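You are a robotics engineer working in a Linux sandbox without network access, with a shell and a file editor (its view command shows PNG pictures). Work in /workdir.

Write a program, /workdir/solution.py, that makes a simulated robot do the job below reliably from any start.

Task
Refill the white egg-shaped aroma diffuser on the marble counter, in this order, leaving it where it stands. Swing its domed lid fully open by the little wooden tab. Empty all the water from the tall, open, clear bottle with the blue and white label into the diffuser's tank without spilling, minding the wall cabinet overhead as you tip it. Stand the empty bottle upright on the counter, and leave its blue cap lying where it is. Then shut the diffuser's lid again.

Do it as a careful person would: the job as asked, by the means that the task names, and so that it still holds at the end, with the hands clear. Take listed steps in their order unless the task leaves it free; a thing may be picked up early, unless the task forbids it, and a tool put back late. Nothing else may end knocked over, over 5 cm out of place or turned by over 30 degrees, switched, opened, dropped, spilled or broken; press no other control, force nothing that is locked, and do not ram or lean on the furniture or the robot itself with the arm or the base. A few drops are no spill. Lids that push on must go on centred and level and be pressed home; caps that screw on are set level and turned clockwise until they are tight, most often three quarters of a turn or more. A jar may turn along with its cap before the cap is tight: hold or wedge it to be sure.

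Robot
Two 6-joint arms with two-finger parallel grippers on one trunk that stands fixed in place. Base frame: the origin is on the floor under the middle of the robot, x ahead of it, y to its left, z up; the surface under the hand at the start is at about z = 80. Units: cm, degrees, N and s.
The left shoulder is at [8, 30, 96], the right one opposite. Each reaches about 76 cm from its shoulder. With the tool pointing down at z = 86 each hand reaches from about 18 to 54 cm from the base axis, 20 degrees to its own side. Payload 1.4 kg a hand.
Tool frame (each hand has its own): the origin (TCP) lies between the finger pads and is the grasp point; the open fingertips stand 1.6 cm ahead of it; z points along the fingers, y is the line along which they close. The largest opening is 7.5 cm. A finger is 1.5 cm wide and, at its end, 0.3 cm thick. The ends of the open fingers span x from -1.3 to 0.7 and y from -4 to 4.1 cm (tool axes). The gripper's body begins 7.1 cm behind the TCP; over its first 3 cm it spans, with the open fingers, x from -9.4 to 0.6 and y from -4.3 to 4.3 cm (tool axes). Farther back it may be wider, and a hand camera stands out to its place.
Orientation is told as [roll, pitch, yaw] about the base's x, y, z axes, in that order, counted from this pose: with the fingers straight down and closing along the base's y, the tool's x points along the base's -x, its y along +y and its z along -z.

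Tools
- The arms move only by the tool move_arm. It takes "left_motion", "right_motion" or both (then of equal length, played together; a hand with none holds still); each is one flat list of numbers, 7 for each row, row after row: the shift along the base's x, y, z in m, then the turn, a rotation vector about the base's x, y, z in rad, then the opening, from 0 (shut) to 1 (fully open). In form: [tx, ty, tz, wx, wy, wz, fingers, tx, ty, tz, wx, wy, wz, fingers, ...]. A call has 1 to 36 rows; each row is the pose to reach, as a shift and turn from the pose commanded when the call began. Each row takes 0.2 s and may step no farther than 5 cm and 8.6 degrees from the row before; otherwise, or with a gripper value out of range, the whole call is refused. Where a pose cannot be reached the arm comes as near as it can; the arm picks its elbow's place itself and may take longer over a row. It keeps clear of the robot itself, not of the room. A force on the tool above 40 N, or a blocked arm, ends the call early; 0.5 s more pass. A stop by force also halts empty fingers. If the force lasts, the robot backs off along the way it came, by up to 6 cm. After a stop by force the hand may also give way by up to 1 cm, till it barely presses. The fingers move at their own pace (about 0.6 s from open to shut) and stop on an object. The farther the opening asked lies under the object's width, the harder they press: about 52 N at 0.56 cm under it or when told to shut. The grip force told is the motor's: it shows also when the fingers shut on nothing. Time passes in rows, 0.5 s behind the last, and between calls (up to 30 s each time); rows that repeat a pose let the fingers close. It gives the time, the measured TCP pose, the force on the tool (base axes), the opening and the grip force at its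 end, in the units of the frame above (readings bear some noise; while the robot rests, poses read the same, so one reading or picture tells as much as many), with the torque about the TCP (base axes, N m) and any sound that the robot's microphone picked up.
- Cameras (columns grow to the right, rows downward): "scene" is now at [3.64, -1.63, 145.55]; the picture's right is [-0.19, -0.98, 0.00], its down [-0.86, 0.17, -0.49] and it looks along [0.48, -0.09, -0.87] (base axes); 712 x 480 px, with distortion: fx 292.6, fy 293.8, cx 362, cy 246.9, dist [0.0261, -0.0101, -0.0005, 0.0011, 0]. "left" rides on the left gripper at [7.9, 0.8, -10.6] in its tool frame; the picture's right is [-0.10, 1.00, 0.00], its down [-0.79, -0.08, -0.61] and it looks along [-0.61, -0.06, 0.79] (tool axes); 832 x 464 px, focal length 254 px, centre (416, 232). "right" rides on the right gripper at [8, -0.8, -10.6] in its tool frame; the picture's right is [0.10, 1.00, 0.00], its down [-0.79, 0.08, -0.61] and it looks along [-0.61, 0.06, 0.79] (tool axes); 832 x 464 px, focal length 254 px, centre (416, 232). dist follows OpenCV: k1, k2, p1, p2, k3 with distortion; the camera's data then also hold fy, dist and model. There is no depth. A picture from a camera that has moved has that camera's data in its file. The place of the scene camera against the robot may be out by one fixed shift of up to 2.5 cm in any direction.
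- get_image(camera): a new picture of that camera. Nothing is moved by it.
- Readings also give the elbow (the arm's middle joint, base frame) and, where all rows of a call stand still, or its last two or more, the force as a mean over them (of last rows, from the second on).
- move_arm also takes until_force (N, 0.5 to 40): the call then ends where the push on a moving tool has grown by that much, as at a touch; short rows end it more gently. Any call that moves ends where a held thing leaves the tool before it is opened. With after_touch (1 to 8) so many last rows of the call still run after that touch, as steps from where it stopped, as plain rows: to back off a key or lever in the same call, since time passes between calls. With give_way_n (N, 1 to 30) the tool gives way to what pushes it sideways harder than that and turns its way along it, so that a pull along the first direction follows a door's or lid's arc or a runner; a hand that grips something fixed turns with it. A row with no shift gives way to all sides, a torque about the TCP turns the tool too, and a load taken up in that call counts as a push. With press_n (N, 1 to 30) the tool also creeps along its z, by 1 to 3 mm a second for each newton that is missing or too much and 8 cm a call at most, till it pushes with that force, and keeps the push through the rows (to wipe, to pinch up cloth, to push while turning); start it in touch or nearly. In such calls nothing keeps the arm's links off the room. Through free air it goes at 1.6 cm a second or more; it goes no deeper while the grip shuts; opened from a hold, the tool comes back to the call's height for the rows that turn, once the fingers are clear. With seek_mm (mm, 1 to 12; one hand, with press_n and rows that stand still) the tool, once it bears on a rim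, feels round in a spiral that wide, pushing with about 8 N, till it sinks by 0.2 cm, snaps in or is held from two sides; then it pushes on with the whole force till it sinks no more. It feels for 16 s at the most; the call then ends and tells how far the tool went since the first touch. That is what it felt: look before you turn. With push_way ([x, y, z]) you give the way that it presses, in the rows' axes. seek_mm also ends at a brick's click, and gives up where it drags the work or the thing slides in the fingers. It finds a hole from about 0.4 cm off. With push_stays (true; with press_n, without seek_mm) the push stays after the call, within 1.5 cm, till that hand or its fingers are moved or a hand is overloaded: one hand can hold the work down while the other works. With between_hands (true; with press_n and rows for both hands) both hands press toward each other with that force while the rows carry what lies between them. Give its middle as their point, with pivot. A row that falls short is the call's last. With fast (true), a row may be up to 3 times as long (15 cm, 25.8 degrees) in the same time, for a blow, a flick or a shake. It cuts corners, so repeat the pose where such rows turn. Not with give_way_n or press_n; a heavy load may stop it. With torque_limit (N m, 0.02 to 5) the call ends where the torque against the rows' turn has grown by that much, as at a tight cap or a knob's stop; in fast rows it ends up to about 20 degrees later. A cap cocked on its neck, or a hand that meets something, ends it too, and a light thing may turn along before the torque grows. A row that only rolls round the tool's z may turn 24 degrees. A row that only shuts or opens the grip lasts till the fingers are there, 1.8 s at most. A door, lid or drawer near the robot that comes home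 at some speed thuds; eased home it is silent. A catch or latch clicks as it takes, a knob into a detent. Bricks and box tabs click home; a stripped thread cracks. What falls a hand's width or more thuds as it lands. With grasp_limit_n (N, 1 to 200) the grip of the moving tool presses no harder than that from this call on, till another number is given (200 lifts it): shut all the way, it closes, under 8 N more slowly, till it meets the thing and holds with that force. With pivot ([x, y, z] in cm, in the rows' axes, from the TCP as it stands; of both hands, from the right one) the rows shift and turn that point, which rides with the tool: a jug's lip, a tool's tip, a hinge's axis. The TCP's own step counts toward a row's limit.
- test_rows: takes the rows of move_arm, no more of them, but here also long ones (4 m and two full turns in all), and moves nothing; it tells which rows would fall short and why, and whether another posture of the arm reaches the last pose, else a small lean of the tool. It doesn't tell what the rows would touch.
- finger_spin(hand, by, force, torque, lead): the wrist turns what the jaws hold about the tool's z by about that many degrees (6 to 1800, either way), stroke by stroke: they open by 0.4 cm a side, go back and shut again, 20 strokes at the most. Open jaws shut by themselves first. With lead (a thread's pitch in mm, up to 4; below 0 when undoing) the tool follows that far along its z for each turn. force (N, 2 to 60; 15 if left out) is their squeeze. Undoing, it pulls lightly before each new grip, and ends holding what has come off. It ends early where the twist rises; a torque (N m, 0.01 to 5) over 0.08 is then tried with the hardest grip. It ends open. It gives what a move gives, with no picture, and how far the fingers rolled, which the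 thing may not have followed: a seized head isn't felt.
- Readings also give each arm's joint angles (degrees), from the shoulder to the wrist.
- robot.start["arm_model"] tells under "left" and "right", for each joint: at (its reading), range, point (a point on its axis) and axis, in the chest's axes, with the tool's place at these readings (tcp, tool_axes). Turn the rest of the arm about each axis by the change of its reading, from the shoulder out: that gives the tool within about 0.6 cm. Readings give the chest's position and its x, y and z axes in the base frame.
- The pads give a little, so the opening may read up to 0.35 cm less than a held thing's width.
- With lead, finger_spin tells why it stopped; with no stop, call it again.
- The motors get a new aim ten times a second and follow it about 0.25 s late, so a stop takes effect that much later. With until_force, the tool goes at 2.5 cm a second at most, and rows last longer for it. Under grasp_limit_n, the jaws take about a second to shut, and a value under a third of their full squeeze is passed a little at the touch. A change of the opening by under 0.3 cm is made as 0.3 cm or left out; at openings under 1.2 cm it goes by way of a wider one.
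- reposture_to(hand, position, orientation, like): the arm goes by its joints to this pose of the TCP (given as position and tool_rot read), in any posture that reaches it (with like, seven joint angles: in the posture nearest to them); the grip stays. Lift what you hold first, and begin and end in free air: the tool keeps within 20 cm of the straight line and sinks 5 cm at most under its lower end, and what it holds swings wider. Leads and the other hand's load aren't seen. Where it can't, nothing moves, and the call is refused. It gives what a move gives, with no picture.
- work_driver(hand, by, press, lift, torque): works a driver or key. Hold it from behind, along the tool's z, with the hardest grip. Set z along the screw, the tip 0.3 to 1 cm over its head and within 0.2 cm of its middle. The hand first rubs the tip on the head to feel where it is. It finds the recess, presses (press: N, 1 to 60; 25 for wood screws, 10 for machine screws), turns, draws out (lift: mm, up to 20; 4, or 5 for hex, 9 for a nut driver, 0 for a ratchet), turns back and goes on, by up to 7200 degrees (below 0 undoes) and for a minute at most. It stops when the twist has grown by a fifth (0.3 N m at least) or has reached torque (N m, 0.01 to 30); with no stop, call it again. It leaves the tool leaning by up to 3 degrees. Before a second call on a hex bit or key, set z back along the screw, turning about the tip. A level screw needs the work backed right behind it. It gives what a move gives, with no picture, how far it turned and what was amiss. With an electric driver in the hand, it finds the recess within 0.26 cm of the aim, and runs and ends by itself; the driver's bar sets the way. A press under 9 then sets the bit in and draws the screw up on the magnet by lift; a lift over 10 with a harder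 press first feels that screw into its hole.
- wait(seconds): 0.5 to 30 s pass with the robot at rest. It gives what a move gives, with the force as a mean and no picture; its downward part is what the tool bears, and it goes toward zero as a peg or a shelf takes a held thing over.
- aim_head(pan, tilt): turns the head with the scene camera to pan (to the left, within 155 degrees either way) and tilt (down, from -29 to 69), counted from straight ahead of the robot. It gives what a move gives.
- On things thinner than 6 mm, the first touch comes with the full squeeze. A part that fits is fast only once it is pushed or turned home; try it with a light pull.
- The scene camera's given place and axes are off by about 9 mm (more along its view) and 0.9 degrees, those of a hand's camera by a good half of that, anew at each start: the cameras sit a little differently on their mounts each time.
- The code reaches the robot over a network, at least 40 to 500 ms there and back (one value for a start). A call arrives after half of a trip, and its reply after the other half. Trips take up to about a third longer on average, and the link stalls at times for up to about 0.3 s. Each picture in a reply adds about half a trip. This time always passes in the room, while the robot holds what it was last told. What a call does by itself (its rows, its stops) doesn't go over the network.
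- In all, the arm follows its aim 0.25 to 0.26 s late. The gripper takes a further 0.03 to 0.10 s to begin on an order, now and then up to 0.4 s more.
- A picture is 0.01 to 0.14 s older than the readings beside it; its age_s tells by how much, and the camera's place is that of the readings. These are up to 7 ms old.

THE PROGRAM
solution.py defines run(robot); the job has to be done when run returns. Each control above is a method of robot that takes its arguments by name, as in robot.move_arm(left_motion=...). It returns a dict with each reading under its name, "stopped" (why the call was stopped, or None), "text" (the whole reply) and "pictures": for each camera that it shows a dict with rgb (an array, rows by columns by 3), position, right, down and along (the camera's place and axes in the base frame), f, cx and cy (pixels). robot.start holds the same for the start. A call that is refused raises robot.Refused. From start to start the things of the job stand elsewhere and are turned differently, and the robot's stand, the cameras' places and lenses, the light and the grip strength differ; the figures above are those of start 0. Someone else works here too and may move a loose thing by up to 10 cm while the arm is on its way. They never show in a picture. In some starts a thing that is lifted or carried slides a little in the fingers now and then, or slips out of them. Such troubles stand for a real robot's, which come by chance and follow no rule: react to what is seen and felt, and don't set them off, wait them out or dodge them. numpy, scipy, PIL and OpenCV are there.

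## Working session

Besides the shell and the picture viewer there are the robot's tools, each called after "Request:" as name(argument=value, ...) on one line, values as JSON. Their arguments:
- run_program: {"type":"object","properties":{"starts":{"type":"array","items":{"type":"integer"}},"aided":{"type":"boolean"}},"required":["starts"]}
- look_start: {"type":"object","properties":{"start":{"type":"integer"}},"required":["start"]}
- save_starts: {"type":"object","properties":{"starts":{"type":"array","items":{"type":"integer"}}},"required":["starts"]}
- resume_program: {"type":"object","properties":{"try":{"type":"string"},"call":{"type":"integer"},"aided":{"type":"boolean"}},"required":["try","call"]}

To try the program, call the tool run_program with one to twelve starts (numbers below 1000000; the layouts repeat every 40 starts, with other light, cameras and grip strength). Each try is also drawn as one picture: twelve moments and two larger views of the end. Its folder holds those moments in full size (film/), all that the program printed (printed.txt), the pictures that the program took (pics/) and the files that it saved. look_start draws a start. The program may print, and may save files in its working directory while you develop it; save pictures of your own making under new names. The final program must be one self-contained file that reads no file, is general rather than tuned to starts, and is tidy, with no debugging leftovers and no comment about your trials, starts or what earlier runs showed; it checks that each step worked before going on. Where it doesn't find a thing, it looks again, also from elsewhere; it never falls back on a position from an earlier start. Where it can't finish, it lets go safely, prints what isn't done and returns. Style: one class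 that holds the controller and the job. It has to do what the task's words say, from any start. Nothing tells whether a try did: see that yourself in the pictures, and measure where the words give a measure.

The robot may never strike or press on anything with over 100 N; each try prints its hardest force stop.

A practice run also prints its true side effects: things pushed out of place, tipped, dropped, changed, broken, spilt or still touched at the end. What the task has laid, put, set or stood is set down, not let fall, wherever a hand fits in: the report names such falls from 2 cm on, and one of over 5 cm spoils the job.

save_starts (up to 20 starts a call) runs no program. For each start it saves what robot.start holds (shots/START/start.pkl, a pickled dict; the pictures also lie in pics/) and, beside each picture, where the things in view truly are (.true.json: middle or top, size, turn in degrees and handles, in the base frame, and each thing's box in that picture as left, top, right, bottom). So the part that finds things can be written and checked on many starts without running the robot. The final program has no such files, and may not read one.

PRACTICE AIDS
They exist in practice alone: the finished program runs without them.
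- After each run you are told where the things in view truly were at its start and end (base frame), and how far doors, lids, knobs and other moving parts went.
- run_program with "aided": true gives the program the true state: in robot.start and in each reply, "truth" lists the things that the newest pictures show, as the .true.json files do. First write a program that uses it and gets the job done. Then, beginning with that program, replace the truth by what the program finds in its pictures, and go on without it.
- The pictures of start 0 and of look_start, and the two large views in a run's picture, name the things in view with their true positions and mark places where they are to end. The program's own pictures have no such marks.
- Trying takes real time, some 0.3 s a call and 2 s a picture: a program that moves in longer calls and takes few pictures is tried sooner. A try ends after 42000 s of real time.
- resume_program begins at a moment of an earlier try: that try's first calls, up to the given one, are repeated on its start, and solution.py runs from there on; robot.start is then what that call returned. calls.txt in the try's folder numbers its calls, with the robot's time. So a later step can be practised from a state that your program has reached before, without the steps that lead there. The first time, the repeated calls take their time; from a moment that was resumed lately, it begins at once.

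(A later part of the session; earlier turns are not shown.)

Request:
run_program(starts=[120,121,122,123,124,125,126,127,128,129,130,131])

```text
start 120: the program ran to its end; ended at 252 s after 183 calls; force stops 0; side effects: none; picture: runs/033_start120/film.png
truly, at the start (base frame, cm): aroma diffuser lid middle [54.3, -24.4, 92.0], turned to -0.0 degrees (shut 0.0, open 105.0); distilled water bottle middle [56.5, -8.5, 89.4], turned 68.0 degrees; aroma diffuser middle [54.4, -24.3, 85.5], turned -37.0 degrees; aroma diffuser key middle [50.5, -29.4, 82.0], slid to -0.0 (shut 0.0, open 0.3); distilled water bottle cap middle [33.0, -20.0, 80.8], turned 90.0 degrees; body lotion bottle middle [50.0, -46.5, 88.7], turned -100.0 degrees; hair dryer middle [58.5, 41.5, 83.4], turned -99.0 degrees; straightener arm middle [45.2, 6.5, 85.1], turned to 9.0 degrees (shut 0.0, open 9.0); pegs drawer middle [47.0, -31.5, 63.9], slid to 0.0 (shut 0.0, open 39.0); heat mat middle [47.0, 6.5, 80.2], turned -90.0 degrees; hair straightener middle [47.3, 6.5, 82.1], turned -90.0 degrees; face cloths drawer middle [47.0, 18.5, 63.9], slid to 0.0 (shut 0.0, open 39.0); make-up brush middle [66.0, -42.7, 88.4], turned 85.0 degrees; make-up brush middle [64.8, -46.7, 87.4], turned -169.0 degrees; straightener key middle [58.0, 6.5, 84.1], slid to -0.0 (shut 0.0, open 0.3); hair dryer cord middle [68.2, 37.1, 82.2]
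truly, at the end (base frame, cm): aroma diffuser lid middle [54.3, -24.4, 92.0], turned to -0.0 degrees (shut 0.0, open 105.0); distilled water bottle middle [63.0, -2.6, 89.5], turned 93.0 degrees; aroma diffuser middle [54.4, -24.3, 85.5], turned -38.0 degrees; dressing counter top [34.0, 68.5, 80.0], turned -90.0 degrees; distilled water bottle cap middle [33.0, -20.0, 80.8], turned 90.0 degrees; body lotion bottle pump middle [49.2, -46.4, 99.7], slid to -0.0 (shut 0.0, open 1.4); body lotion bottle middle [50.0, -46.5, 88.7], turned -100.0 degrees; aroma diffuser key middle [50.5, -29.3, 82.0], slid to -0.0 (shut 0.0, open 0.3); straightener arm middle [45.2, 6.5, 85.1], turned to 9.0 degrees (shut 0.0, open 9.0); hair dryer middle [58.5, 41.5, 83.4], turned -99.0 degrees; heat mat middle [47.0, 6.5, 80.2], turned -90.0 degrees; hair straightener middle [47.3, 6.5, 82.1], turned -90.0 degrees; hair towel middle [35.2, 63.3, 80.3], its own corners [[27.3, 73.6, 80.3], [26.7, 53.9, 80.3], [42.5, 53.2, 80.3], [43.2, 72.8, 80.3]], 100% lying open; hair dryer switch middle [60.7, 45.6, 85.1], turned to -0.0 degrees (shut 0.0, open 50.0); make-up brush middle [66.0, -42.7, 88.4], turned 85.0 degrees; make-up brush middle [64.8, -46.7, 87.4], turned -169.0 degrees
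truly, parts that move: aroma diffuser lid turns from 0 (shut) to 105 (open) degrees: -0 at the start, -0 to 105 on the way, -0 at the end; aroma diffuser key slides from 0 (shut) to 3 (open) mm: -0 at the start, -0 to -0 on the way, -0 at the end; straightener arm turns from 0 (shut) to 9 (open) degrees: 9 at the start, 9 to 9 on the way, 9 at the end; pegs drawer slides from 0 (shut) to 390 (open) mm: 0 at the start, 0 to 0 on the way, 0 at the end; face cloths drawer slides from 0 (shut) to 390 (open) mm: 0 at the start, 0 to 0 on the way, 0 at the end; straightener key slides from 0 (shut) to 3 (open) mm: -0 at the start, -0 to -0 on the way, -0 at the end; body lotion bottle pump slides from 0 (shut) to 14 (open) mm: -0 at the start, -0 to -0 on the way, -0 at the end; hair dryer switch turns from 0 (shut) to 50 (open) degrees: -0 at the start, -0 to -0 on the way, -0 at the end
The diffuser is refilled and shut, and the bottle stands on the counter.

start 121: the program ran to its end; ended at 274 s after 204 calls; force stops 1, the hardest at 40 N; side effects: spilled 6 ml or g; something was spilt; picture: runs/033_start121/film.png
truly, at the start (base frame, cm): aroma diffuser lid middle [68.7, -16.0, 92.0], turned to -0.0 degrees (shut 0.0, open 105.0); distilled water bottle middle [47.4, -13.7, 89.4], turned 29.0 degrees; aroma diffuser middle [68.6, -16.1, 85.5], turned 156.0 degrees; hair dryer middle [53.5, 36.5, 83.4], turned -99.0 degrees; distilled water bottle cap middle [28.0, -25.0, 80.8], turned 90.0 degrees; body lotion bottle middle [45.0, -51.5, 88.7], turned -100.0 degrees; hair dryer cord middle [63.2, 32.1, 82.2]; pegs drawer middle [42.0, -36.5, 63.9], slid to 0.0 (shut 0.0, open 39.0); hair spray can middle [65.0, -38.5, 89.8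], turned -95.0 degrees; make-up brush middle [61.0, -47.7, 88.4], turned 85.0 degrees; straightener arm middle [40.2, 1.5, 85.1], turned to 9.0 degrees (shut 0.0, open 9.0); make-up brush middle [59.8, -51.7, 87.4], turned -169.0 degrees; hair spray can cap middle [65.0, -38.5, 100.0], turned -95.0 degrees; hair straightener middle [42.3, 1.5, 82.1], turned -90.0 degrees; heat mat middle [42.0, 1.5, 80.2], turned -90.0 degrees; brush pot middle [61.0, -50.5, 84.8], turned 90.0 degrees
truly, at the end (base frame, cm): aroma diffuser lid middle [68.4, -16.5, 92.0], turned to -0.0 degrees (shut 0.0, open 105.0); distilled water bottle middle [44.7, -10.5, 89.4], turned 36.0 degrees; aroma diffuser middle [68.4, -16.6, 85.5], turned 163.0 degrees; distilled water bottle cap middle [28.0, -25.0, 80.8], turned 90.0 degrees; body lotion bottle pump middle [44.2, -51.4, 99.7], slid to -0.0 (shut 0.0, open 1.4); hair dryer middle [53.5, 36.5, 83.4], turned -99.0 degrees; straightener arm middle [40.2, 1.5, 85.1], turned to 9.0 degrees (shut 0.0, open 9.0); body lotion bottle middle [45.0, -51.5, 88.7], turned -100.0 degrees; hair dryer switch middle [55.7, 40.6, 85.1], turned to -0.0 degrees (shut 0.0, open 50.0); hair straightener middle [42.3, 1.5, 82.1], turned -90.0 degrees; heat mat middle [42.0, 1.5, 80.2], turned -90.0 degrees; hair towel middle [30.2, 58.3, 80.3], its own corners [[22.3, 68.6, 80.3], [21.7, 48.9, 80.3], [37.5, 48.2, 80.3], [38.2, 67.8, 80.3]], 100% lying open; hair spray can cap middle [65.0, -38.5, 100.0], turned -95.0 degrees; straightener key middle [53.0, 1.5, 84.1], slid to -0.0 (shut 0.0, open 0.3); make-up brush middle [61.0, -47.7, 88.4], turned 85.0 degrees; hair spray can middle [65.0, -38.5, 89.8], turned -95.0 degrees
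truly, parts that move: aroma diffuser lid turns from 0 (shut) to 105 (open) degrees: -0 at the start, -0 to 105 on the way, -0 at the end; pegs drawer slides from 0 (shut) to 390 (open) mm: 0 at the start, 0 to 0 on the way, 0 at the end; straightener arm turns from 0 (shut) to 9 (open) degrees: 9 at the start, 9 to 9 on the way, 9 at the end; face cloths drawer slides from 0 (shut) to 390 (open) mm: 0 at the start, 0 to 0 on the way, 0 at the end; straightener key slides from 0 (shut) to 3 (open) mm: -0 at the start, -0 to -0 on the way, -0 at the end; body lotion bottle pump slides from 0 (shut) to 14 (open) mm: -0 at the start, -0 to -0 on the way, -0 at the end; hair dryer switch turns from 0 (shut) to 50 (open) degrees: -0 at the start, -0 to -0 on the way, -0 at the end; aroma diffuser key slides from 0 (shut) to 3 (open) mm: -0 at the start, -0 to -0 on the way, -0 at the end
Setback: the right arm was held back on its way.
The diffuser is refilled and shut, and the bottle stands on the counter.

start 122: the program ran to its end; ended at 276 s after 175 calls; force stops 0; side effects: none; picture: runs/033_start122/film.png
truly, at the start (base frame, cm): aroma diffuser lid middle [56.3, -15.9, 92.0], turned to -0.0 degrees (shut 0.0, open 105.0); distilled water bottle middle [32.0, -11.4, 89.4], turned 142.0 degrees; aroma diffuser middle [56.3, -16.0, 85.5], turned -157.0 degrees; distilled water bottle cap middle [33.0, -20.0, 80.8], turned 90.0 degrees; body lotion bottle middle [50.0, -46.5, 88.7], turned -100.0 degrees; hair dryer middle [58.5, 41.5, 83.4], turned -99.0 degrees; straightener arm middle [45.2, 6.5, 85.1], turned to 9.0 degrees (shut 0.0, open 9.0); aroma diffuser key middle [53.8, -10.1, 82.0], slid to -0.0 (shut 0.0, open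 0.3); pegs drawer middle [47.0, -31.5, 63.9], slid to 0.0 (shut 0.0, open 39.0); heat mat middle [47.0, 6.5, 80.2], turned -90.0 degrees; hair straightener middle [47.3, 6.5, 82.1], turned -90.0 degrees; face cloths drawer middle [47.0, 18.5, 63.9], slid to 0.0 (shut 0.0, open 39.0); make-up brush middle [66.0, -42.7, 88.4], turned 85.0 degrees; make-up brush middle [64.8, -46.7, 87.4], turned -169.0 degrees; hair dryer cord middle [68.2, 37.1, 82.2]; straightener key middle [58.0, 6.5, 84.1], slid to -0.0 (shut 0.0, open 0.3)
truly, at the end (base frame, cm): aroma diffuser lid middle [56.2, -15.9, 92.0], turned to -0.0 degrees (shut 0.0, open 105.0); distilled water bottle middle [31.7, -12.3, 89.4], turned 141.0 degrees; aroma diffuser middle [56.2, -16.0, 85.5], turned -156.0 degrees; dressing counter top [34.0, 68.5, 80.0], turned -90.0 degrees; distilled water bottle cap middle [33.0, -20.0, 80.8], turned 90.0 degrees; body lotion bottle pump middle [49.2, -46.4, 99.7], slid to -0.0 (shut 0.0, open 1.4); body lotion bottle middle [50.0, -46.5, 88.7], turned -100.0 degrees; straightener arm middle [45.2, 6.5, 85.1], turned to 9.0 degrees (shut 0.0, open 9.0); hair dryer middle [58.5, 41.5, 83.4], turned -99.0 degrees; heat mat middle [47.0, 6.5, 80.2], turned -90.0 degrees; hair straightener middle [47.3, 6.5, 82.1], turned -90.0 degrees; hair towel middle [35.2, 63.3, 80.3], its own corners [[27.3, 73.6, 80.3], [26.7, 53.9, 80.3], [42.5, 53.2, 80.3], [43.2, 72.8, 80.3]], 100% lying open; aroma diffuser key middle [53.7, -10.1, 82.0], slid to -0.0 (shut 0.0, open 0.3); hair dryer switch middle [60.7, 45.6, 85.1], turned to -0.0 degrees (shut 0.0, open 50.0); make-up brush middle [66.0, -42.7, 88.4], turned 85.0 degrees; make-up brush middle [64.8, -46.7, 87.4], turned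 -169.0 degrees
truly, parts that move: aroma diffuser lid turns from 0 (shut) to 105 (open) degrees: -0 at the start, -0 to 105 on the way, -0 at the end; straightener arm turns from 0 (shut) to 9 (open) degrees: 9 at the start, 9 to 9 on the way, 9 at the end; aroma diffuser key slides from 0 (shut) to 3 (open) mm: -0 at the start, -0 to -0 on the way, -0 at the end; pegs drawer slides from 0 (shut) to 390 (open) mm: 0 at the start, 0 to 0 on the way, 0 at the end; face cloths drawer slides from 0 (shut) to 390 (open) mm: 0 at the start, 0 to 0 on the way, 0 at the end; straightener key slides from 0 (shut) to 3 (open) mm: -0 at the start, -0 to -0 on the way, -0 at the end; body lotion bottle pump slides from 0 (shut) to 14 (open) mm: -0 at the start, -0 to -0 on the way, -0 at the end; hair dryer switch turns from 0 (shut) to 50 (open) degrees: -0 at the start, -0 to -0 on the way, -0 at the end
The diffuser is refilled and shut, and the bottle stands on the counter.

start 123: the program ran to its end; ended at 271 s after 175 calls; force stops 0; side effects: none; picture: runs/033_start123/film.png
truly, at the start (base frame, cm): aroma diffuser lid middle [49.1, -12.9, 92.0], turned to -0.0 degrees (shut 0.0, open 105.0); distilled water bottle middle [35.6, 1.2, 89.4], turned -74.0 degrees; aroma diffuser middle [49.2, -12.8, 85.5], turned -59.0 degrees; body lotion bottle middle [45.0, -41.5, 88.7], turned -100.0 degrees; aroma diffuser key middle [43.7, -16.1, 82.0], slid to -0.0 (shut 0.0, open 0.3); body lotion bottle pump middle [44.2, -41.4, 99.7], slid to -0.0 (shut 0.0, open 1.4); straightener arm middle [40.2, 11.5, 85.1], turned to 9.0 degrees (shut 0.0, open 9.0); hair straightener middle [42.3, 11.5, 82.1], turned -90.0 degrees; heat mat middle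 [42.0, 11.5, 80.2], turned -90.0 degrees; distilled water bottle cap middle [28.0, -15.0, 80.8], turned 90.0 degrees; hair dryer middle [53.5, 46.5, 83.4], turned -99.0 degrees; make-up brush middle [59.8, -41.7, 87.4], turned -169.0 degrees; straightener key middle [53.0, 11.5, 84.1], slid to -0.0 (shut 0.0, open 0.3); brush pot middle [61.0, -40.5, 84.8], turned 90.0 degrees; pegs drawer middle [42.0, -26.5, 63.9], slid to 0.0 (shut 0.0, open 39.0); hair spray can middle [65.0, -28.5, 89.8], turned -95.0 degrees
truly, at the end (base frame, cm): aroma diffuser lid middle [49.3, -13.0, 92.0], turned to -0.0 degrees (shut 0.0, open 105.0); distilled water bottle middle [33.1, -4.1, 89.4], turned -66.0 degrees; aroma diffuser middle [49.4, -12.9, 85.5], turned -57.0 degrees; dressing counter top [29.0, 73.5, 80.0], turned -90.0 degrees; body lotion bottle pump middle [44.2, -41.4, 99.7], slid to -0.0 (shut 0.0, open 1.4); body lotion bottle middle [45.0, -41.5, 88.7], turned -100.0 degrees; distilled water bottle cap middle [28.0, -15.0, 80.8], turned 90.0 degrees; straightener arm middle [40.2, 11.5, 85.1], turned to 9.0 degrees (shut 0.0, open 9.0); aroma diffuser key middle [44.0, -16.4, 82.0], slid to -0.0 (shut 0.0, open 0.3); hair straightener middle [42.3, 11.5, 82.1], turned -90.0 degrees; heat mat middle [42.0, 11.5, 80.2], turned -90.0 degrees; hair dryer middle [53.5, 46.5, 83.4], turned -99.0 degrees; make-up brush middle [59.8, -41.7, 87.4], turned -169.0 degrees; make-up brush middle [61.0, -37.7, 88.4], turned 85.0 degrees; straightener key middle [53.0, 11.5, 84.1], slid to -0.0 (shut 0.0, open 0.3); hair spray can cap middle [65.0, -28.5, 100.0], turned -95.0 degrees
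truly, parts that move: aroma diffuser lid turns from 0 (shut) to 105 (open) degrees: -0 at the start, -0 to 105 on the way, -0 at the end; aroma diffuser key slides from 0 (shut) to 3 (open) mm: -0 at the start, -0 to -0 on the way, -0 at the end; body lotion bottle pump slides from 0 (shut) to 14 (open) mm: -0 at the start, -0 to -0 on the way, -0 at the end; straightener arm turns from 0 (shut) to 9 (open) degrees: 9 at the start, 9 to 9 on the way, 9 at the end; straightener key slides from 0 (shut) to 3 (open) mm: -0 at the start, -0 to -0 on the way, -0 at the end; pegs drawer slides from 0 (shut) to 390 (open) mm: 0 at the start, 0 to 0 on the way, 0 at the end; face cloths drawer slides from 0 (shut) to 390 (open) mm: 0 at the start, 0 to 0 on the way, 0 at the end; hair dryer switch turns from 0 (shut) to 50 (open) degrees: -0 at the start, -0 to -0 on the way, -0 at the end
The diffuser is refilled and shut, and the bottle stands on the counter.

start 124: the program ran to its end; ended at 232 s after 178 calls; force stops 0; side effects: none; picture: runs/033_start124/film.png
truly, at the start (base frame, cm): aroma diffuser lid middle [66.9, -9.2, 92.0], turned to -0.0 degrees (shut 0.0, open 105.0); distilled water bottle middle [40.3, -12.0, 89.4], turned 109.0 degrees; aroma diffuser middle [67.0, -9.3, 85.5], turned -152.0 degrees; distilled water bottle cap middle [33.0, -20.0, 80.8], turned 90.0 degrees; body lotion bottle middle [50.0, -46.5, 88.7], turned -100.0 degrees; hair dryer middle [58.5, 41.5, 83.4], turned -99.0 degrees; straightener arm middle [45.2, 6.5, 85.1], turned to 9.0 degrees (shut 0.0, open 9.0); pegs drawer middle [47.0, -31.5, 63.9], slid to 0.0 (shut 0.0, open 39.0); heat mat middle [47.0, 6.5, 80.2], turned -90.0 degrees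; hair straightener middle [47.3, 6.5, 82.1], turned -90.0 degrees; face cloths drawer middle [47.0, 18.5, 63.9], slid to 0.0 (shut 0.0, open 39.0); make-up brush middle [66.0, -42.7, 88.4], turned 85.0 degrees; make-up brush middle [64.8, -46.7, 87.4], turned -169.0 degrees; straightener key middle [58.0, 6.5, 84.1], slid to -0.0 (shut 0.0, open 0.3); hair dryer cord middle [68.2, 37.1, 82.2]; hair spray can middle [70.0, -33.5, 89.8], turned -95.0 degrees
truly, at the end (base frame, cm): aroma diffuser lid middle [67.0, -9.2, 92.0], turned to -0.0 degrees (shut 0.0, open 105.0); distilled water bottle middle [40.4, -11.6, 89.4], turned 113.0 degrees; aroma diffuser middle [67.0, -9.3, 85.5], turned -153.0 degrees; dressing counter top [34.0, 68.5, 80.0], turned -90.0 degrees; distilled water bottle cap middle [33.0, -20.0, 80.8], turned 90.0 degrees; body lotion bottle pump middle [49.2, -46.4, 99.7], slid to -0.0 (shut 0.0, open 1.4); body lotion bottle middle [50.0, -46.5, 88.7], turned -100.0 degrees; straightener arm middle [45.2, 6.5, 85.1], turned to 9.0 degrees (shut 0.0, open 9.0); hair dryer middle [58.5, 41.5, 83.4], turned -99.0 degrees; hair towel middle [35.2, 63.3, 80.3], its own corners [[27.3, 73.6, 80.3], [26.7, 53.9, 80.3], [42.5, 53.2, 80.3], [43.2, 72.8, 80.3]], 100% lying open; heat mat middle [47.0, 6.5, 80.2], turned -90.0 degrees; hair straightener middle [47.3, 6.5, 82.1], turned -90.0 degrees; hair dryer switch middle [60.7, 45.6, 85.1], turned to -0.0 degrees (shut 0.0, open 50.0); make-up brush middle [66.0, -42.7, 88.4], turned 85.0 degrees; make-up brush middle [64.8, -46.7, 87.4], turned -169.0 degrees; hair spray can cap middle [70.0, -33.5, 100.0], turned -95.0 degrees
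truly, parts that move: aroma diffuser lid turns from 0 (shut) to 105 (open) degrees: -0 at the start, -0 to 105 on the way, -0 at the end; straightener arm turns from 0 (shut) to 9 (open) degrees: 9 at the start, 9 to 9 on the way, 9 at the end; pegs drawer slides from 0 (shut) to 390 (open) mm: 0 at the start, 0 to 0 on the way, 0 at the end; face cloths drawer slides from 0 (shut) to 390 (open) mm: 0 at the start, 0 to 0 on the way, 0 at the end; straightener key slides from 0 (shut) to 3 (open) mm: -0 at the start, -0 to -0 on the way, -0 at the end; body lotion bottle pump slides from 0 (shut) to 14 (open) mm: -0 at the start, -0 to -0 on the way, -0 at the end; hair dryer switch turns from 0 (shut) to 50 (open) degrees: -0 at the start, -0 to -0 on the way, -0 at the end; aroma diffuser key slides from 0 (shut) to 3 (open) mm: -0 at the start, -0 to -0 on the way, -0 at the end
The diffuser is refilled and shut, and the bottle stands on the counter.

start 125: the program ran to its end; ended at 278 s after 185 calls; force stops 0; side effects: none; picture: runs/033_start125/film.png
truly, at the start (base frame, cm): aroma diffuser lid middle [68.8, -10.9, 92.0], turned to -0.0 degrees (shut 0.0, open 105.0); distilled water bottle middle [52.8, -15.2, 89.4], turned 135.0 degrees; aroma diffuser middle [68.8, -10.8, 85.5], turned 22.0 degrees; distilled water bottle cap middle [33.0, -20.0, 80.8], turned 90.0 degrees; body lotion bottle middle [50.0, -46.5, 88.7], turned -100.0 degrees; hair dryer middle [58.5, 41.5, 83.4], turned -99.0 degrees; straightener arm middle [45.2, 6.5, 85.1], turned to 9.0 degrees (shut 0.0, open 9.0); pegs drawer middle [47.0, -31.5, 63.9], slid to 0.0 (shut 0.0, open 39.0); heat mat middle [47.0, 6.5, 80.2], turned -90.0 degrees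; hair straightener middle [47.3, 6.5, 82.1], turned -90.0 degrees; face cloths drawer middle [47.0, 18.5, 63.9], slid to 0.0 (shut 0.0, open 39.0); make-up brush middle [66.0, -42.7, 88.4], turned 85.0 degrees; make-up brush middle [64.8, -46.7, 87.4], turned -169.0 degrees; hair dryer cord middle [68.2, 37.1, 82.2]; straightener key middle [58.0, 6.5, 84.1], slid to -0.0 (shut 0.0, open 0.3); hair spray can middle [70.0, -33.5, 89.8], turned -95.0 degrees
truly, at the end (base frame, cm): aroma diffuser lid middle [69.3, -10.9, 92.0], turned to -0.0 degrees (shut 0.0, open 105.0); distilled water bottle middle [47.8, -21.2, 89.4], turned 139.0 degrees; aroma diffuser middle [69.2, -10.8, 85.5], turned 26.0 degrees; distilled water bottle cap middle [33.0, -20.0, 80.8], turned 90.0 degrees; body lotion bottle pump middle [49.2, -46.4, 99.7], slid to -0.0 (shut 0.0, open 1.4); body lotion bottle middle [50.0, -46.5, 88.7], turned -100.0 degrees; straightener arm middle [45.2, 6.5, 85.1], turned to 9.0 degrees (shut 0.0, open 9.0); hair dryer middle [58.5, 41.5, 83.4], turned -99.0 degrees; heat mat middle [47.0, 6.5, 80.2], turned -90.0 degrees; hair straightener middle [47.3, 6.5, 82.1], turned -90.0 degrees; hair towel middle [35.2, 63.3, 80.3], its own corners [[27.3, 73.6, 80.3], [26.7, 53.9, 80.3], [42.5, 53.2, 80.3], [43.2, 72.8, 80.3]], 100% lying open; hair dryer switch middle [60.7, 45.6, 85.1], turned to -0.0 degrees (shut 0.0, open 50.0); make-up brush middle [66.0, -42.7, 88.4], turned 85.0 degrees; make-up brush middle [64.8, -46.7, 87.4], turned -169.0 degrees; hair spray can cap middle [70.0, -33.5, 100.0], turned -95.0 degrees
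truly, parts that move: aroma diffuser lid turns from 0 (shut) to 105 (open) degrees: -0 at the start, -0 to 105 on the way, -0 at the end; straightener arm turns from 0 (shut) to 9 (open) degrees: 9 at the start, 9 to 9 on the way, 9 at the end; pegs drawer slides from 0 (shut) to 390 (open) mm: 0 at the start, 0 to 0 on the way, 0 at the end; face cloths drawer slides from 0 (shut) to 390 (open) mm: 0 at the start, 0 to 0 on the way, 0 at the end; straightener key slides from 0 (shut) to 3 (open) mm: -0 at the start, -0 to -0 on the way, -0 at the end; body lotion bottle pump slides from 0 (shut) to 14 (open) mm: -0 at the start, -0 to -0 on the way, -0 at the end; hair dryer switch turns from 0 (shut) to 50 (open) degrees: -0 at the start, -0 to -0 on the way, -0 at the end; aroma diffuser key slides from 0 (shut) to 3 (open) mm: -0 at the start, -0 to -0 on the way, -0 at the end
The diffuser is refilled and shut, and the bottle stands on the counter.

start 126: the program ran to its end; ended at 666 s after 495 calls; force stops 0; side effects: none; picture: runs/033_start126/film.png
truly, at the start (base frame, cm): aroma diffuser lid middle [61.3, -9.4, 92.0], turned to -0.0 degrees (shut 0.0, open 105.0); distilled water bottle middle [43.8, -4.2, 89.4], turned 66.0 degrees; aroma diffuser middle [61.3, -9.5, 85.5], turned 167.0 degrees; body lotion bottle middle [45.0, -41.5, 88.7], turned -100.0 degrees; body lotion bottle pump middle [44.2, -41.4, 99.7], slid to -0.0 (shut 0.0, open 1.4); straightener arm middle [40.2, 11.5, 85.1], turned to 9.0 degrees (shut 0.0, open 9.0); hair straightener middle [42.3, 11.5, 82.1], turned -90.0 degrees; heat mat middle [42.0, 11.5, 80.2], turned -90.0 degrees; distilled water bottle cap middle [28.0, -15.0, 80.8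], turned 90.0 degrees; hair dryer middle [53.5, 46.5, 83.4], turned -99.0 degrees; straightener key middle [53.0, 11.5, 84.1], slid to -0.0 (shut 0.0, open 0.3); brush pot middle [61.0, -40.5, 84.8], turned 90.0 degrees; pegs drawer middle [42.0, -26.5, 63.9], slid to 0.0 (shut 0.0, open 39.0); hair spray can middle [65.0, -28.5, 89.8], turned -95.0 degrees; face cloths drawer middle [42.0, 23.5, 63.9], slid to 0.0 (shut 0.0, open 39.0); hair dryer switch middle [55.7, 50.6, 85.1], turned to -0.0 degrees (shut 0.0, open 50.0)
truly, at the end (base frame, cm): aroma diffuser lid middle [60.9, -10.5, 94.3], turned to 30.5 degrees (shut 0.0, open 105.0); distilled water bottle middle [42.0, 0.2, 89.4], turned 14.0 degrees; aroma diffuser middle [61.1, -9.5, 85.5], turned 170.0 degrees; body lotion bottle pump middle [44.2, -41.4, 99.7], slid to -0.0 (shut 0.0, open 1.4); distilled water bottle cap middle [28.0, -15.0, 80.8], turned 90.0 degrees; straightener arm middle [40.2, 11.5, 85.1], turned to 9.0 degrees (shut 0.0, open 9.0); body lotion bottle middle [45.0, -41.5, 88.7], turned -100.0 degrees; hair straightener middle [42.3, 11.5, 82.1], turned -90.0 degrees; heat mat middle [42.0, 11.5, 80.2], turned -90.0 degrees; straightener key middle [53.0, 11.5, 84.1], slid to -0.0 (shut 0.0, open 0.3); hair spray can cap middle [65.0, -28.5, 100.0], turned -95.0 degrees; make-up brush middle [61.0, -37.7, 88.4], turned 85.0 degrees; hair dryer middle [53.5, 46.5, 83.4], turned -99.0 degrees; make-up brush middle [59.8, -41.7, 87.4], turned -169.0 degrees; hair spray can middle [65.0, -28.5, 89.8], turned -95.0 degrees; hair dryer switch middle [55.7, 50.6, 85.1], turned to -0.0 degrees (shut 0.0, open 50.0)
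truly, parts that move: aroma diffuser lid turns from 0 (shut) to 105 (open) degrees: -0 at the start, -0 to 105 on the way, 30.5 at the end; body lotion bottle pump slides from 0 (shut) to 14 (open) mm: -0 at the start, -0 to -0 on the way, -0 at the end; straightener arm turns from 0 (shut) to 9 (open) degrees: 9 at the start, 9 to 9 on the way, 9 at the end; straightener key slides from 0 (shut) to 3 (open) mm: -0 at the start, -0 to -0 on the way, -0 at the end; pegs drawer slides from 0 (shut) to 390 (open) mm: 0 at the start, 0 to 0 on the way, 0 at the end; face cloths drawer slides from 0 (shut) to 390 (open) mm: 0 at the start, 0 to 0 on the way, 0 at the end; hair dryer switch turns from 0 (shut) to 50 (open) degrees: -0 at the start, -0 to -0 on the way, -0 at the end; aroma diffuser key slides from 0 (shut) to 3 (open) mm: -0 at the start, -0 to -0 on the way, -0 at the end
Setback: the fingertips came off the lid.
Setback: the fingertips came off the lid.
Setback: the fingertips came off the lid.
Setback: the fingertips came off the lid.
Setback: the fingertips came off the lid.
Setback: the fingertips came off the lid.
Setback: the fingertips came off the lid.
Setback: the fingertips came off the lid.
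Setback: the fingertips came off the lid.
Setback: the fingertips came off the lid.
Setback: the fingertips came off the lid.
Setback: the fingertips came off the lid.
Setback: the fingertips came off the lid.
Setback: the fingertips came off the lid.
Not done: the lid is not shut.

start 127: the program ran to its end; ended at 255 s after 180 calls; force stops 0; side effects: none; picture: runs/033_start127/film.png
truly, at the start (base frame, cm): aroma diffuser lid middle [67.6, -10.1, 92.0], turned to -0.0 degrees (shut 0.0, open 105.0); distilled water bottle middle [47.9, 0.1, 89.4], turned 67.0 degrees; aroma diffuser middle [67.6, -10.0, 85.5], turned -6.0 degrees; body lotion bottle middle [45.0, -41.5, 88.7], turned -100.0 degrees; body lotion bottle pump middle [44.2, -41.4, 99.7], slid to -0.0 (shut 0.0, open 1.4); straightener arm middle [40.2, 11.5, 85.1], turned to 9.0 degrees (shut 0.0, open 9.0); hair straightener middle [42.3, 11.5, 82.1], turned -90.0 degrees; distilled water bottle cap middle [28.0, -15.0, 80.8], turned 90.0 degrees; heat mat middle [42.0, 11.5, 80.2], turned -90.0 degrees; hair dryer middle [53.5, 46.5, 83.4], turned -99.0 degrees; make-up brush middle [61.0, -37.7, 88.4], turned 85.0 degrees; make-up brush middle [59.8, -41.7, 87.4], turned -169.0 degrees; straightener key middle [53.0, 11.5, 84.1], slid to -0.0 (shut 0.0, open 0.3); brush pot middle [61.0, -40.5, 84.8], turned 90.0 degrees; pegs drawer middle [42.0, -26.5, 63.9], slid to 0.0 (shut 0.0, open 39.0); hair spray can middle [65.0, -28.5, 89.8], turned -95.0 degrees
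truly, at the end (base frame, cm): aroma diffuser lid middle [67.5, -10.0, 92.0], turned to -0.0 degrees (shut 0.0, open 105.0); distilled water bottle middle [39.1, 1.2, 89.4], turned 116.0 degrees; aroma diffuser middle [67.5, -9.9, 85.5], turned -7.0 degrees; dressing counter top [29.0, 73.5, 80.0], turned -90.0 degrees; body lotion bottle pump middle [44.2, -41.4, 99.7], slid to -0.0 (shut 0.0, open 1.4); body lotion bottle middle [45.0, -41.5, 88.7], turned -100.0 degrees; distilled water bottle cap middle [28.0, -15.0, 80.8], turned 90.0 degrees; straightener arm middle [40.2, 11.5, 85.1], turned to 9.0 degrees (shut 0.0, open 9.0); hair straightener middle [42.3, 11.5, 82.1], turned -90.0 degrees; heat mat middle [42.0, 11.5, 80.2], turned -90.0 degrees; hair dryer middle [53.5, 46.5, 83.4], turned -99.0 degrees; make-up brush middle [59.8, -41.7, 87.4], turned -169.0 degrees; make-up brush middle [61.0, -37.7, 88.4], turned 85.0 degrees; straightener key middle [53.0, 11.5, 84.1], slid to -0.0 (shut 0.0, open 0.3); hair spray can cap middle [65.0, -28.5, 100.0], turned -95.0 degrees; hair dryer switch middle [55.7, 50.6, 85.1], turned to -0.0 degrees (shut 0.0, open 50.0)
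truly, parts that move: aroma diffuser lid turns from 0 (shut) to 105 (open) degrees: -0 at the start, -0 to 105 on the way, -0 at the end; body lotion bottle pump slides from 0 (shut) to 14 (open) mm: -0 at the start, -0 to -0 on the way, -0 at the end; straightener arm turns from 0 (shut) to 9 (open) degrees: 9 at the start, 9 to 9 on the way, 9 at the end; straightener key slides from 0 (shut) to 3 (open) mm: -0 at the start, -0 to -0 on the way, -0 at the end; pegs drawer slides from 0 (shut) to 390 (open) mm: 0 at the start, 0 to 0 on the way, 0 at the end; face cloths drawer slides from 0 (shut) to 390 (open) mm: 0 at the start, 0 to 0 on the way, 0 at the end; hair dryer switch turns from 0 (shut) to 50 (open) degrees: -0 at the start, -0 to -0 on the way, -0 at the end; aroma diffuser key slides from 0 (shut) to 3 (open) mm: -0 at the start, -0 to -0 on the way, -0 at the end
The diffuser is refilled and shut, and the bottle stands on the counter.

start 128: the program ran to its end; ended at 287 s after 212 calls; force stops 0; side effects: none; picture: runs/033_start128/film.png
truly, at the start (base frame, cm): aroma diffuser lid middle [60.1, -7.2, 92.0], turned to -0.0 degrees (shut 0.0, open 105.0); distilled water bottle middle [41.3, -14.8, 89.4], turned 178.0 degrees; aroma diffuser middle [60.2, -7.2, 85.5], turned -82.0 degrees; body lotion bottle middle [45.0, -41.5, 88.7], turned -100.0 degrees; body lotion bottle pump middle [44.2, -41.4, 99.7], slid to -0.0 (shut 0.0, open 1.4); straightener arm middle [40.2, 11.5, 85.1], turned to 9.0 degrees (shut 0.0, open 9.0); hair straightener middle [42.3, 11.5, 82.1], turned -90.0 degrees; distilled water bottle cap middle [28.0, -15.0, 80.8], turned 90.0 degrees; heat mat middle [42.0, 11.5, 80.2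], turned -90.0 degrees; hair dryer middle [53.5, 46.5, 83.4], turned -99.0 degrees; make-up brush middle [61.0, -37.7, 88.4], turned 85.0 degrees; make-up brush middle [59.8, -41.7, 87.4], turned -169.0 degrees; straightener key middle [53.0, 11.5, 84.1], slid to -0.0 (shut 0.0, open 0.3); brush pot middle [61.0, -40.5, 84.8], turned 90.0 degrees; pegs drawer middle [42.0, -26.5, 63.9], slid to 0.0 (shut 0.0, open 39.0); hair spray can middle [65.0, -28.5, 89.8], turned -95.0 degrees
truly, at the end (base frame, cm): aroma diffuser lid middle [60.1, -7.1, 92.0], turned to -0.0 degrees (shut 0.0, open 105.0); distilled water bottle middle [41.4, -11.2, 89.4], turned 179.0 degrees; aroma diffuser middle [60.2, -7.1, 85.5], turned -84.0 degrees; body lotion bottle pump middle [44.2, -41.4, 99.7], slid to -0.0 (shut 0.0, open 1.4); distilled water bottle cap middle [28.0, -15.0, 80.8], turned 90.0 degrees; straightener arm middle [40.2, 11.5, 85.1], turned to 9.0 degrees (shut 0.0, open 9.0); body lotion bottle middle [45.0, -41.5, 88.7], turned -100.0 degrees; hair straightener middle [42.3, 11.5, 82.1], turned -90.0 degrees; heat mat middle [42.0, 11.5, 80.2], turned -90.0 degrees; straightener key middle [53.0, 11.5, 84.1], slid to -0.0 (shut 0.0, open 0.3); hair spray can cap middle [65.0, -28.5, 100.0], turned -95.0 degrees; make-up brush middle [61.0, -37.7, 88.4], turned 85.0 degrees; hair dryer middle [53.5, 46.5, 83.4], turned -99.0 degrees; make-up brush middle [59.8, -41.7, 87.4], turned -169.0 degrees; aroma diffuser key middle [53.9, -7.7, 82.0], slid to -0.0 (shut 0.0, open 0.3); hair spray can middle [65.0, -28.5, 89.8], turned -95.0 degrees
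truly, parts that move: aroma diffuser lid turns from 0 (shut) to 105 (open) degrees: -0 at the start, -0 to 105 on the way, -0 at the end; body lotion bottle pump slides from 0 (shut) to 14 (open) mm: -0 at the start, -0 to -0 on the way, -0 at the end; straightener arm turns from 0 (shut) to 9 (open) degrees: 9 at the start, 9 to 9 on the way, 9 at the end; straightener key slides from 0 (shut) to 3 (open) mm: -0 at the start, -0 to -0 on the way, -0 at the end; pegs drawer slides from 0 (shut) to 390 (open) mm: 0 at the start, 0 to 0 on the way, 0 at the end; face cloths drawer slides from 0 (shut) to 390 (open) mm: 0 at the start, 0 to 0 on the way, 0 at the end; hair dryer switch turns from 0 (shut) to 50 (open) degrees: -0 at the start, -0 to -0 on the way, -0 at the end; aroma diffuser key slides from 0 (shut) to 3 (open) mm: -0 at the start, -0 to -0 on the way, -0 at the end
Setback: the fingertips came off the lid.
The diffuser is refilled and shut, and the bottle stands on the counter.

start 129: the program ran to its end; ended at 274 s after 178 calls; force stops 0; side effects: none; picture: runs/033_start129/film.png
truly, at the start (base frame, cm): aroma diffuser lid middle [58.0, -16.4, 92.0], turned to -0.0 degrees (shut 0.0, open 105.0); distilled water bottle middle [42.2, -25.5, 89.4], turned 107.0 degrees; aroma diffuser middle [58.1, -16.4, 85.5], turned -68.0 degrees; aroma diffuser key middle [52.1, -18.8, 82.0], slid to -0.0 (shut 0.0, open 0.3); hair dryer middle [53.5, 36.5, 83.4], turned -99.0 degrees; hair spray can middle [65.0, -38.5, 89.8], turned -95.0 degrees; make-up brush middle [61.0, -47.7, 88.4], turned 85.0 degrees; body lotion bottle middle [45.0, -51.5, 88.7], turned -100.0 degrees; distilled water bottle cap middle [28.0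, -25.0, 80.8], turned 90.0 degrees; brush pot middle [61.0, -50.5, 84.8], turned 90.0 degrees; make-up brush middle [59.8, -51.7, 87.4], turned -169.0 degrees; hair dryer cord middle [63.2, 32.1, 82.2]; make-up brush middle [62.4, -51.1, 87.4], turned -35.0 degrees; pegs drawer middle [42.0, -36.5, 63.9], slid to 0.0 (shut 0.0, open 39.0); straightener arm middle [40.2, 1.5, 85.1], turned to 9.0 degrees (shut 0.0, open 9.0); hair straightener middle [42.3, 1.5, 82.1], turned -90.0 degrees
truly, at the end (base frame, cm): aroma diffuser lid middle [58.0, -16.4, 92.0], turned to -0.0 degrees (shut 0.0, open 105.0); distilled water bottle middle [42.9, -25.7, 89.4], turned 106.0 degrees; aroma diffuser middle [58.1, -16.4, 85.5], turned -69.0 degrees; distilled water bottle cap middle [28.0, -25.0, 80.8], turned 90.0 degrees; body lotion bottle pump middle [44.2, -51.4, 99.7], slid to -0.0 (shut 0.0, open 1.4); hair dryer middle [53.5, 36.5, 83.4], turned -99.0 degrees; body lotion bottle middle [45.0, -51.5, 88.7], turned -100.0 degrees; hair towel middle [30.2, 58.3, 80.3], its own corners [[22.3, 68.6, 80.3], [21.7, 48.9, 80.3], [37.5, 48.2, 80.3], [38.2, 67.8, 80.3]], 100% lying open; hair dryer switch middle [55.7, 40.6, 85.1], turned to -0.0 degrees (shut 0.0, open 50.0); aroma diffuser key middle [52.1, -18.7, 82.0], slid to -0.0 (shut 0.0, open 0.3); straightener arm middle [40.2, 1.5, 85.1], turned to 9.0 degrees (shut 0.0, open 9.0); hair spray can cap middle [65.0, -38.5, 100.0], turned -95.0 degrees; make-up brush middle [61.0, -47.7, 88.4], turned 85.0 degrees; hair straightener middle [42.3, 1.5, 82.1], turned -90.0 degrees; heat mat middle [42.0, 1.5, 80.2], turned -90.0 degrees; make-up brush middle [59.8, -51.7, 87.4], turned -169.0 degrees
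truly, parts that move: aroma diffuser lid turns from 0 (shut) to 105 (open) degrees: -0 at the start, -0 to 105 on the way, -0 at the end; aroma diffuser key slides from 0 (shut) to 3 (open) mm: -0 at the start, -0 to -0 on the way, -0 at the end; pegs drawer slides from 0 (shut) to 390 (open) mm: 0 at the start, 0 to 0 on the way, 0 at the end; straightener arm turns from 0 (shut) to 9 (open) degrees: 9 at the start, 9 to 9 on the way, 9 at the end; face cloths drawer slides from 0 (shut) to 390 (open) mm: 0 at the start, 0 to 0 on the way, 0 at the end; straightener key slides from 0 (shut) to 3 (open) mm: -0 at the start, -0 to -0 on the way, -0 at the end; body lotion bottle pump slides from 0 (shut) to 14 (open) mm: -0 at the start, -0 to -0 on the way, -0 at the end; hair dryer switch turns from 0 (shut) to 50 (open) degrees: -0 at the start, -0 to -0 on the way, -0 at the end
The diffuser is refilled and shut, and the bottle stands on the counter.

start 130: the program ran to its end; ended at 249 s after 189 calls; force stops 0; side effects: none; picture: runs/033_start130/film.png
truly, at the start (base frame, cm): aroma diffuser lid middle [71.2, -9.6, 92.0], turned to -0.0 degrees (shut 0.0, open 105.0); distilled water bottle middle [39.6, -4.6, 89.4], turned 91.0 degrees; aroma diffuser middle [71.2, -9.5, 85.5], turned 14.0 degrees; distilled water bottle cap middle [33.0, -20.0, 80.8], turned 90.0 degrees; body lotion bottle middle [50.0, -46.5, 88.7], turned -100.0 degrees; hair dryer middle [58.5, 41.5, 83.4], turned -99.0 degrees; straightener arm middle [45.2, 6.5, 85.1], turned to 9.0 degrees (shut 0.0, open 9.0); pegs drawer middle [47.0, -31.5, 63.9], slid to 0.0 (shut 0.0, open 39.0); heat mat middle [47.0, 6.5, 80.2], turned -90.0 degrees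; hair straightener middle [47.3, 6.5, 82.1], turned -90.0 degrees; face cloths drawer middle [47.0, 18.5, 63.9], slid to 0.0 (shut 0.0, open 39.0); make-up brush middle [66.0, -42.7, 88.4], turned 85.0 degrees; make-up brush middle [64.8, -46.7, 87.4], turned -169.0 degrees; hair dryer cord middle [68.2, 37.1, 82.2]; straightener key middle [58.0, 6.5, 84.1], slid to -0.0 (shut 0.0, open 0.3); hair spray can middle [70.0, -33.5, 89.8], turned -95.0 degrees
truly, at the end (base frame, cm): aroma diffuser lid middle [71.6, -9.6, 92.0], turned to -0.0 degrees (shut 0.0, open 105.0); distilled water bottle middle [40.1, -4.4, 89.4], turned 90.0 degrees; aroma diffuser middle [71.6, -9.5, 85.5], turned 17.0 degrees; dressing counter top [34.0, 68.5, 80.0], turned -90.0 degrees; distilled water bottle cap middle [33.0, -20.0, 80.8], turned 90.0 degrees; body lotion bottle pump middle [49.2, -46.4, 99.7], slid to -0.0 (shut 0.0, open 1.4); body lotion bottle middle [50.0, -46.5, 88.7], turned -100.0 degrees; straightener arm middle [45.2, 6.5, 85.1], turned to 9.0 degrees (shut 0.0, open 9.0); hair dryer middle [58.5, 41.5, 83.4], turned -99.0 degrees; heat mat middle [47.0, 6.5, 80.2], turned -90.0 degrees; hair straightener middle [47.3, 6.5, 82.1], turned -90.0 degrees; hair towel middle [35.2, 63.3, 80.3], its own corners [[27.3, 73.6, 80.3], [26.7, 53.9, 80.3], [42.5, 53.2, 80.3], [43.2, 72.8, 80.3]], 100% lying open; hair dryer switch middle [60.7, 45.6, 85.1], turned to -0.0 degrees (shut 0.0, open 50.0); make-up brush middle [66.0, -42.7, 88.4], turned 85.0 degrees; make-up brush middle [64.8, -46.7, 87.4], turned -169.0 degrees; hair spray can cap middle [70.0, -33.5, 100.0], turned -95.0 degrees
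truly, parts that move: aroma diffuser lid turns from 0 (shut) to 105 (open) degrees: -0 at the start, -0 to 105 on the way, -0 at the end; straightener arm turns from 0 (shut) to 9 (open) degrees: 9 at the start, 9 to 9 on the way, 9 at the end; pegs drawer slides from 0 (shut) to 390 (open) mm: 0 at the start, 0 to 0 on the way, 0 at the end; face cloths drawer slides from 0 (shut) to 390 (open) mm: 0 at the start, 0 to 0 on the way, 0 at the end; straightener key slides from 0 (shut) to 3 (open) mm: -0 at the start, -0 to -0 on the way, -0 at the end; body lotion bottle pump slides from 0 (shut) to 14 (open) mm: -0 at the start, -0 to -0 on the way, -0 at the end; hair dryer switch turns from 0 (shut) to 50 (open) degrees: -0 at the start, -0 to -0 on the way, -0 at the end; aroma diffuser key slides from 0 (shut) to 3 (open) mm: -0 at the start, -0 to -0 on the way, -0 at the end
The diffuser is refilled and shut, and the bottle stands on the counter.

start 131: the program ran to its end; ended at 308 s after 184 calls; force stops 0; side effects: spilled 4 ml or g; something was spilt; picture: runs/033_start131/film.png
truly, at the start (base frame, cm): aroma diffuser lid middle [65.9, -13.8, 92.0], turned to -0.0 degrees (shut 0.0, open 105.0); distilled water bottle middle [36.1, -1.0, 89.4], turned 8.0 degrees; aroma diffuser middle [65.8, -13.9, 85.5], turned 126.0 degrees; body lotion bottle middle [45.0, -41.5, 88.7], turned -100.0 degrees; body lotion bottle pump middle [44.2, -41.4, 99.7], slid to -0.0 (shut 0.0, open 1.4); straightener arm middle [40.2, 11.5, 85.1], turned to 9.0 degrees (shut 0.0, open 9.0); hair straightener middle [42.3, 11.5, 82.1], turned -90.0 degrees; distilled water bottle cap middle [28.0, -15.0, 80.8], turned 90.0 degrees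; heat mat middle [42.0, 11.5, 80.2], turned -90.0 degrees; hair dryer middle [53.5, 46.5, 83.4], turned -99.0 degrees; make-up brush middle [59.8, -41.7, 87.4], turned -169.0 degrees; straightener key middle [53.0, 11.5, 84.1], slid to -0.0 (shut 0.0, open 0.3); brush pot middle [61.0, -40.5, 84.8], turned 90.0 degrees; pegs drawer middle [42.0, -26.5, 63.9], slid to 0.0 (shut 0.0, open 39.0); hair spray can middle [65.0, -28.5, 89.8], turned -95.0 degrees; face cloths drawer middle [42.0, 23.5, 63.9], slid to 0.0 (shut 0.0, open 39.0)
truly, at the end (base frame, cm): aroma diffuser lid middle [65.8, -13.9, 92.0], turned to -0.0 degrees (shut 0.0, open 105.0); distilled water bottle middle [36.7, -0.2, 89.4], turned 9.0 degrees; aroma diffuser middle [65.7, -13.9, 85.5], turned 128.0 degrees; body lotion bottle pump middle [44.2, -41.4, 99.7], slid to -0.0 (shut 0.0, open 1.4); body lotion bottle middle [45.0, -41.5, 88.7], turned -100.0 degrees; distilled water bottle cap middle [28.0, -15.0, 80.8], turned 90.0 degrees; straightener arm middle [40.2, 11.5, 85.1], turned to 9.0 degrees (shut 0.0, open 9.0); hair straightener middle [42.3, 11.5, 82.1], turned -90.0 degrees; heat mat middle [42.0, 11.5, 80.2], turned -90.0 degrees; hair dryer middle [53.5, 46.5, 83.4], turned -99.0 degrees; make-up brush middle [59.8, -41.7, 87.4], turned -169.0 degrees; make-up brush middle [61.0, -37.7, 88.4], turned 85.0 degrees; straightener key middle [53.0, 11.5, 84.1], slid to -0.0 (shut 0.0, open 0.3); hair spray can cap middle [65.0, -28.5, 100.0], turned -95.0 degrees; hair dryer switch middle [55.7, 50.6, 85.1], turned to -0.0 degrees (shut 0.0, open 50.0); brush pot middle [61.0, -40.5, 84.8], turned 90.0 degrees
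truly, parts that move: aroma diffuser lid turns from 0 (shut) to 105 (open) degrees: -0 at the start, -0 to 105 on the way, -0 at the end; body lotion bottle pump slides from 0 (shut) to 14 (open) mm: -0 at the start, -0 to -0 on the way, -0 at the end; straightener arm turns from 0 (shut) to 9 (open) degrees: 9 at the start, 9 to 9 on the way, 9 at the end; straightener key slides from 0 (shut) to 3 (open) mm: -0 at the start, -0 to -0 on the way, -0 at the end; pegs drawer slides from 0 (shut) to 390 (open) mm: 0 at the start, 0 to 0 on the way, 0 at the end; face cloths drawer slides from 0 (shut) to 390 (open) mm: 0 at the start, 0 to 0 on the way, 0 at the end; hair dryer switch turns from 0 (shut) to 50 (open) degrees: -0 at the start, -0 to -0 on the way, -0 at the end
The diffuser is refilled and shut, and the bottle stands on the counter.
```

```bash
cd /workdir; cp -r src src_033; cp solution.py solution_033.py; for s in 121 126 128 131; do cp -r runs/033_start$s keep/033_start$s; done; ls runs/033_start126; ls runs/033_start126/pics | wc -l; ls runs/033_start126/pics | head -8; cat runs/033_start126/pics/$(ls runs/033_start126/pics | grep json | sed -n 8p); head -30 runs/033_start121/calls.txt; df -h . | tail -1; cat dev/lg.py dev/im.py
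```

```text
calls.txt
film
film.png
pics
printed.txt
solution.py
554
000_left.json
000_left.png
000_right.json
000_right.png
000_scene.json
000_scene.png
002_scene.json
002_scene.png
{"position": [5.31, -2.12, 147.32], "right": [-0.2093, -0.9779, 0.0], "down": [-0.749, 0.1603, -0.6428], "along": [0.6286, -0.1345, -0.766], "f": 272.5, "cx": 362.0, "cy": 246.9, "fy": 273.6, "dist": [0.0261, -0.0101, -0.0005, 0.0011, 0], "model": "radial", "age_s": 0.038}1 1.2 s aim_head
2 1.3 s get_image
3 3.6 s move_arm
4 5.6 s move_arm
5 7.4 s move_arm
6 9.2 s move_arm
7 11.7 s move_arm
8 14.2 s move_arm
9 15.3 s aim_head
10 15.4 s get_image
11 15.6 s get_image
12 15.8 s get_image
13 22.9 s move_arm
14 28.5 s move_arm
15 28.6 s get_image
16 29.0 s get_image
17 31.7 s move_arm
18 31.8 s get_image
19 34.5 s move_arm
20 36.0 s move_arm
21 36.0 s get_image
22 38.2 s move_arm
23 39.6 s move_arm
24 41.1 s move_arm
25 41.2 s get_image
26 43.6 s move_arm
27 45.3 s move_arm
28 45.4 s get_image
29 45.6 s get_image
30 45.7 s get_image
/dev/vda        252G  7.1G   75G   9% /
import pickle,cv2,glob,numpy as np
import os,shutil
def log(run):
    if not os.path.isdir(f'/workdir/keep/{run}'): shutil.copytree(f'/workdir/runs/{run}'+'/pics',f'/workdir/keep/{run}')
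    L=pickle.load(open(f'/workdir/runs/{run}/log.pkl','rb')); F=[f for f in sorted(glob.glob(f'/workdir/keep/{run}/*.png')) if '/000_' not in f]
    for i,(n,k,r) in enumerate(L):
        for c,p in r.get('pictures',{}).items():
            f=F.pop(0) if i else f'/workdir/keep/{run}/000_{c}.png'; assert c in f.split('/')[-1]
            if 'rgb' not in p: p['rgb']=np.ascontiguousarray(cv2.imread(f)[...,::-1])
            else: assert (p['rgb']==cv2.imread(f)[...,::-1]).all()
    return L
"im.py scale run:call,call ... : logged pictures"
import sys,pickle,cv2,numpy as np; sys.path.insert(0,'/workdir'); from mont import mont; from lg import log
ims=[];lab=[]
for a in sys.argv[2:]:
    run,cs=a.split(':'); L=log(run)
    for c in map(int,cs.split(',')):
        while L[c][0]!='get_image': c+=1
        ims.append(np.ascontiguousarray(list(L[c][2]['pictures'].values())[0]['rgb'][...,::-1])); lab.append('%s %d %s'%(run,c,L[c][1]['camera']))
mont([((i/255.)**0.8*255).astype('uint8') for i in ims],2,'/workdir/v/a.png',float(sys.argv[1]),lab)
```

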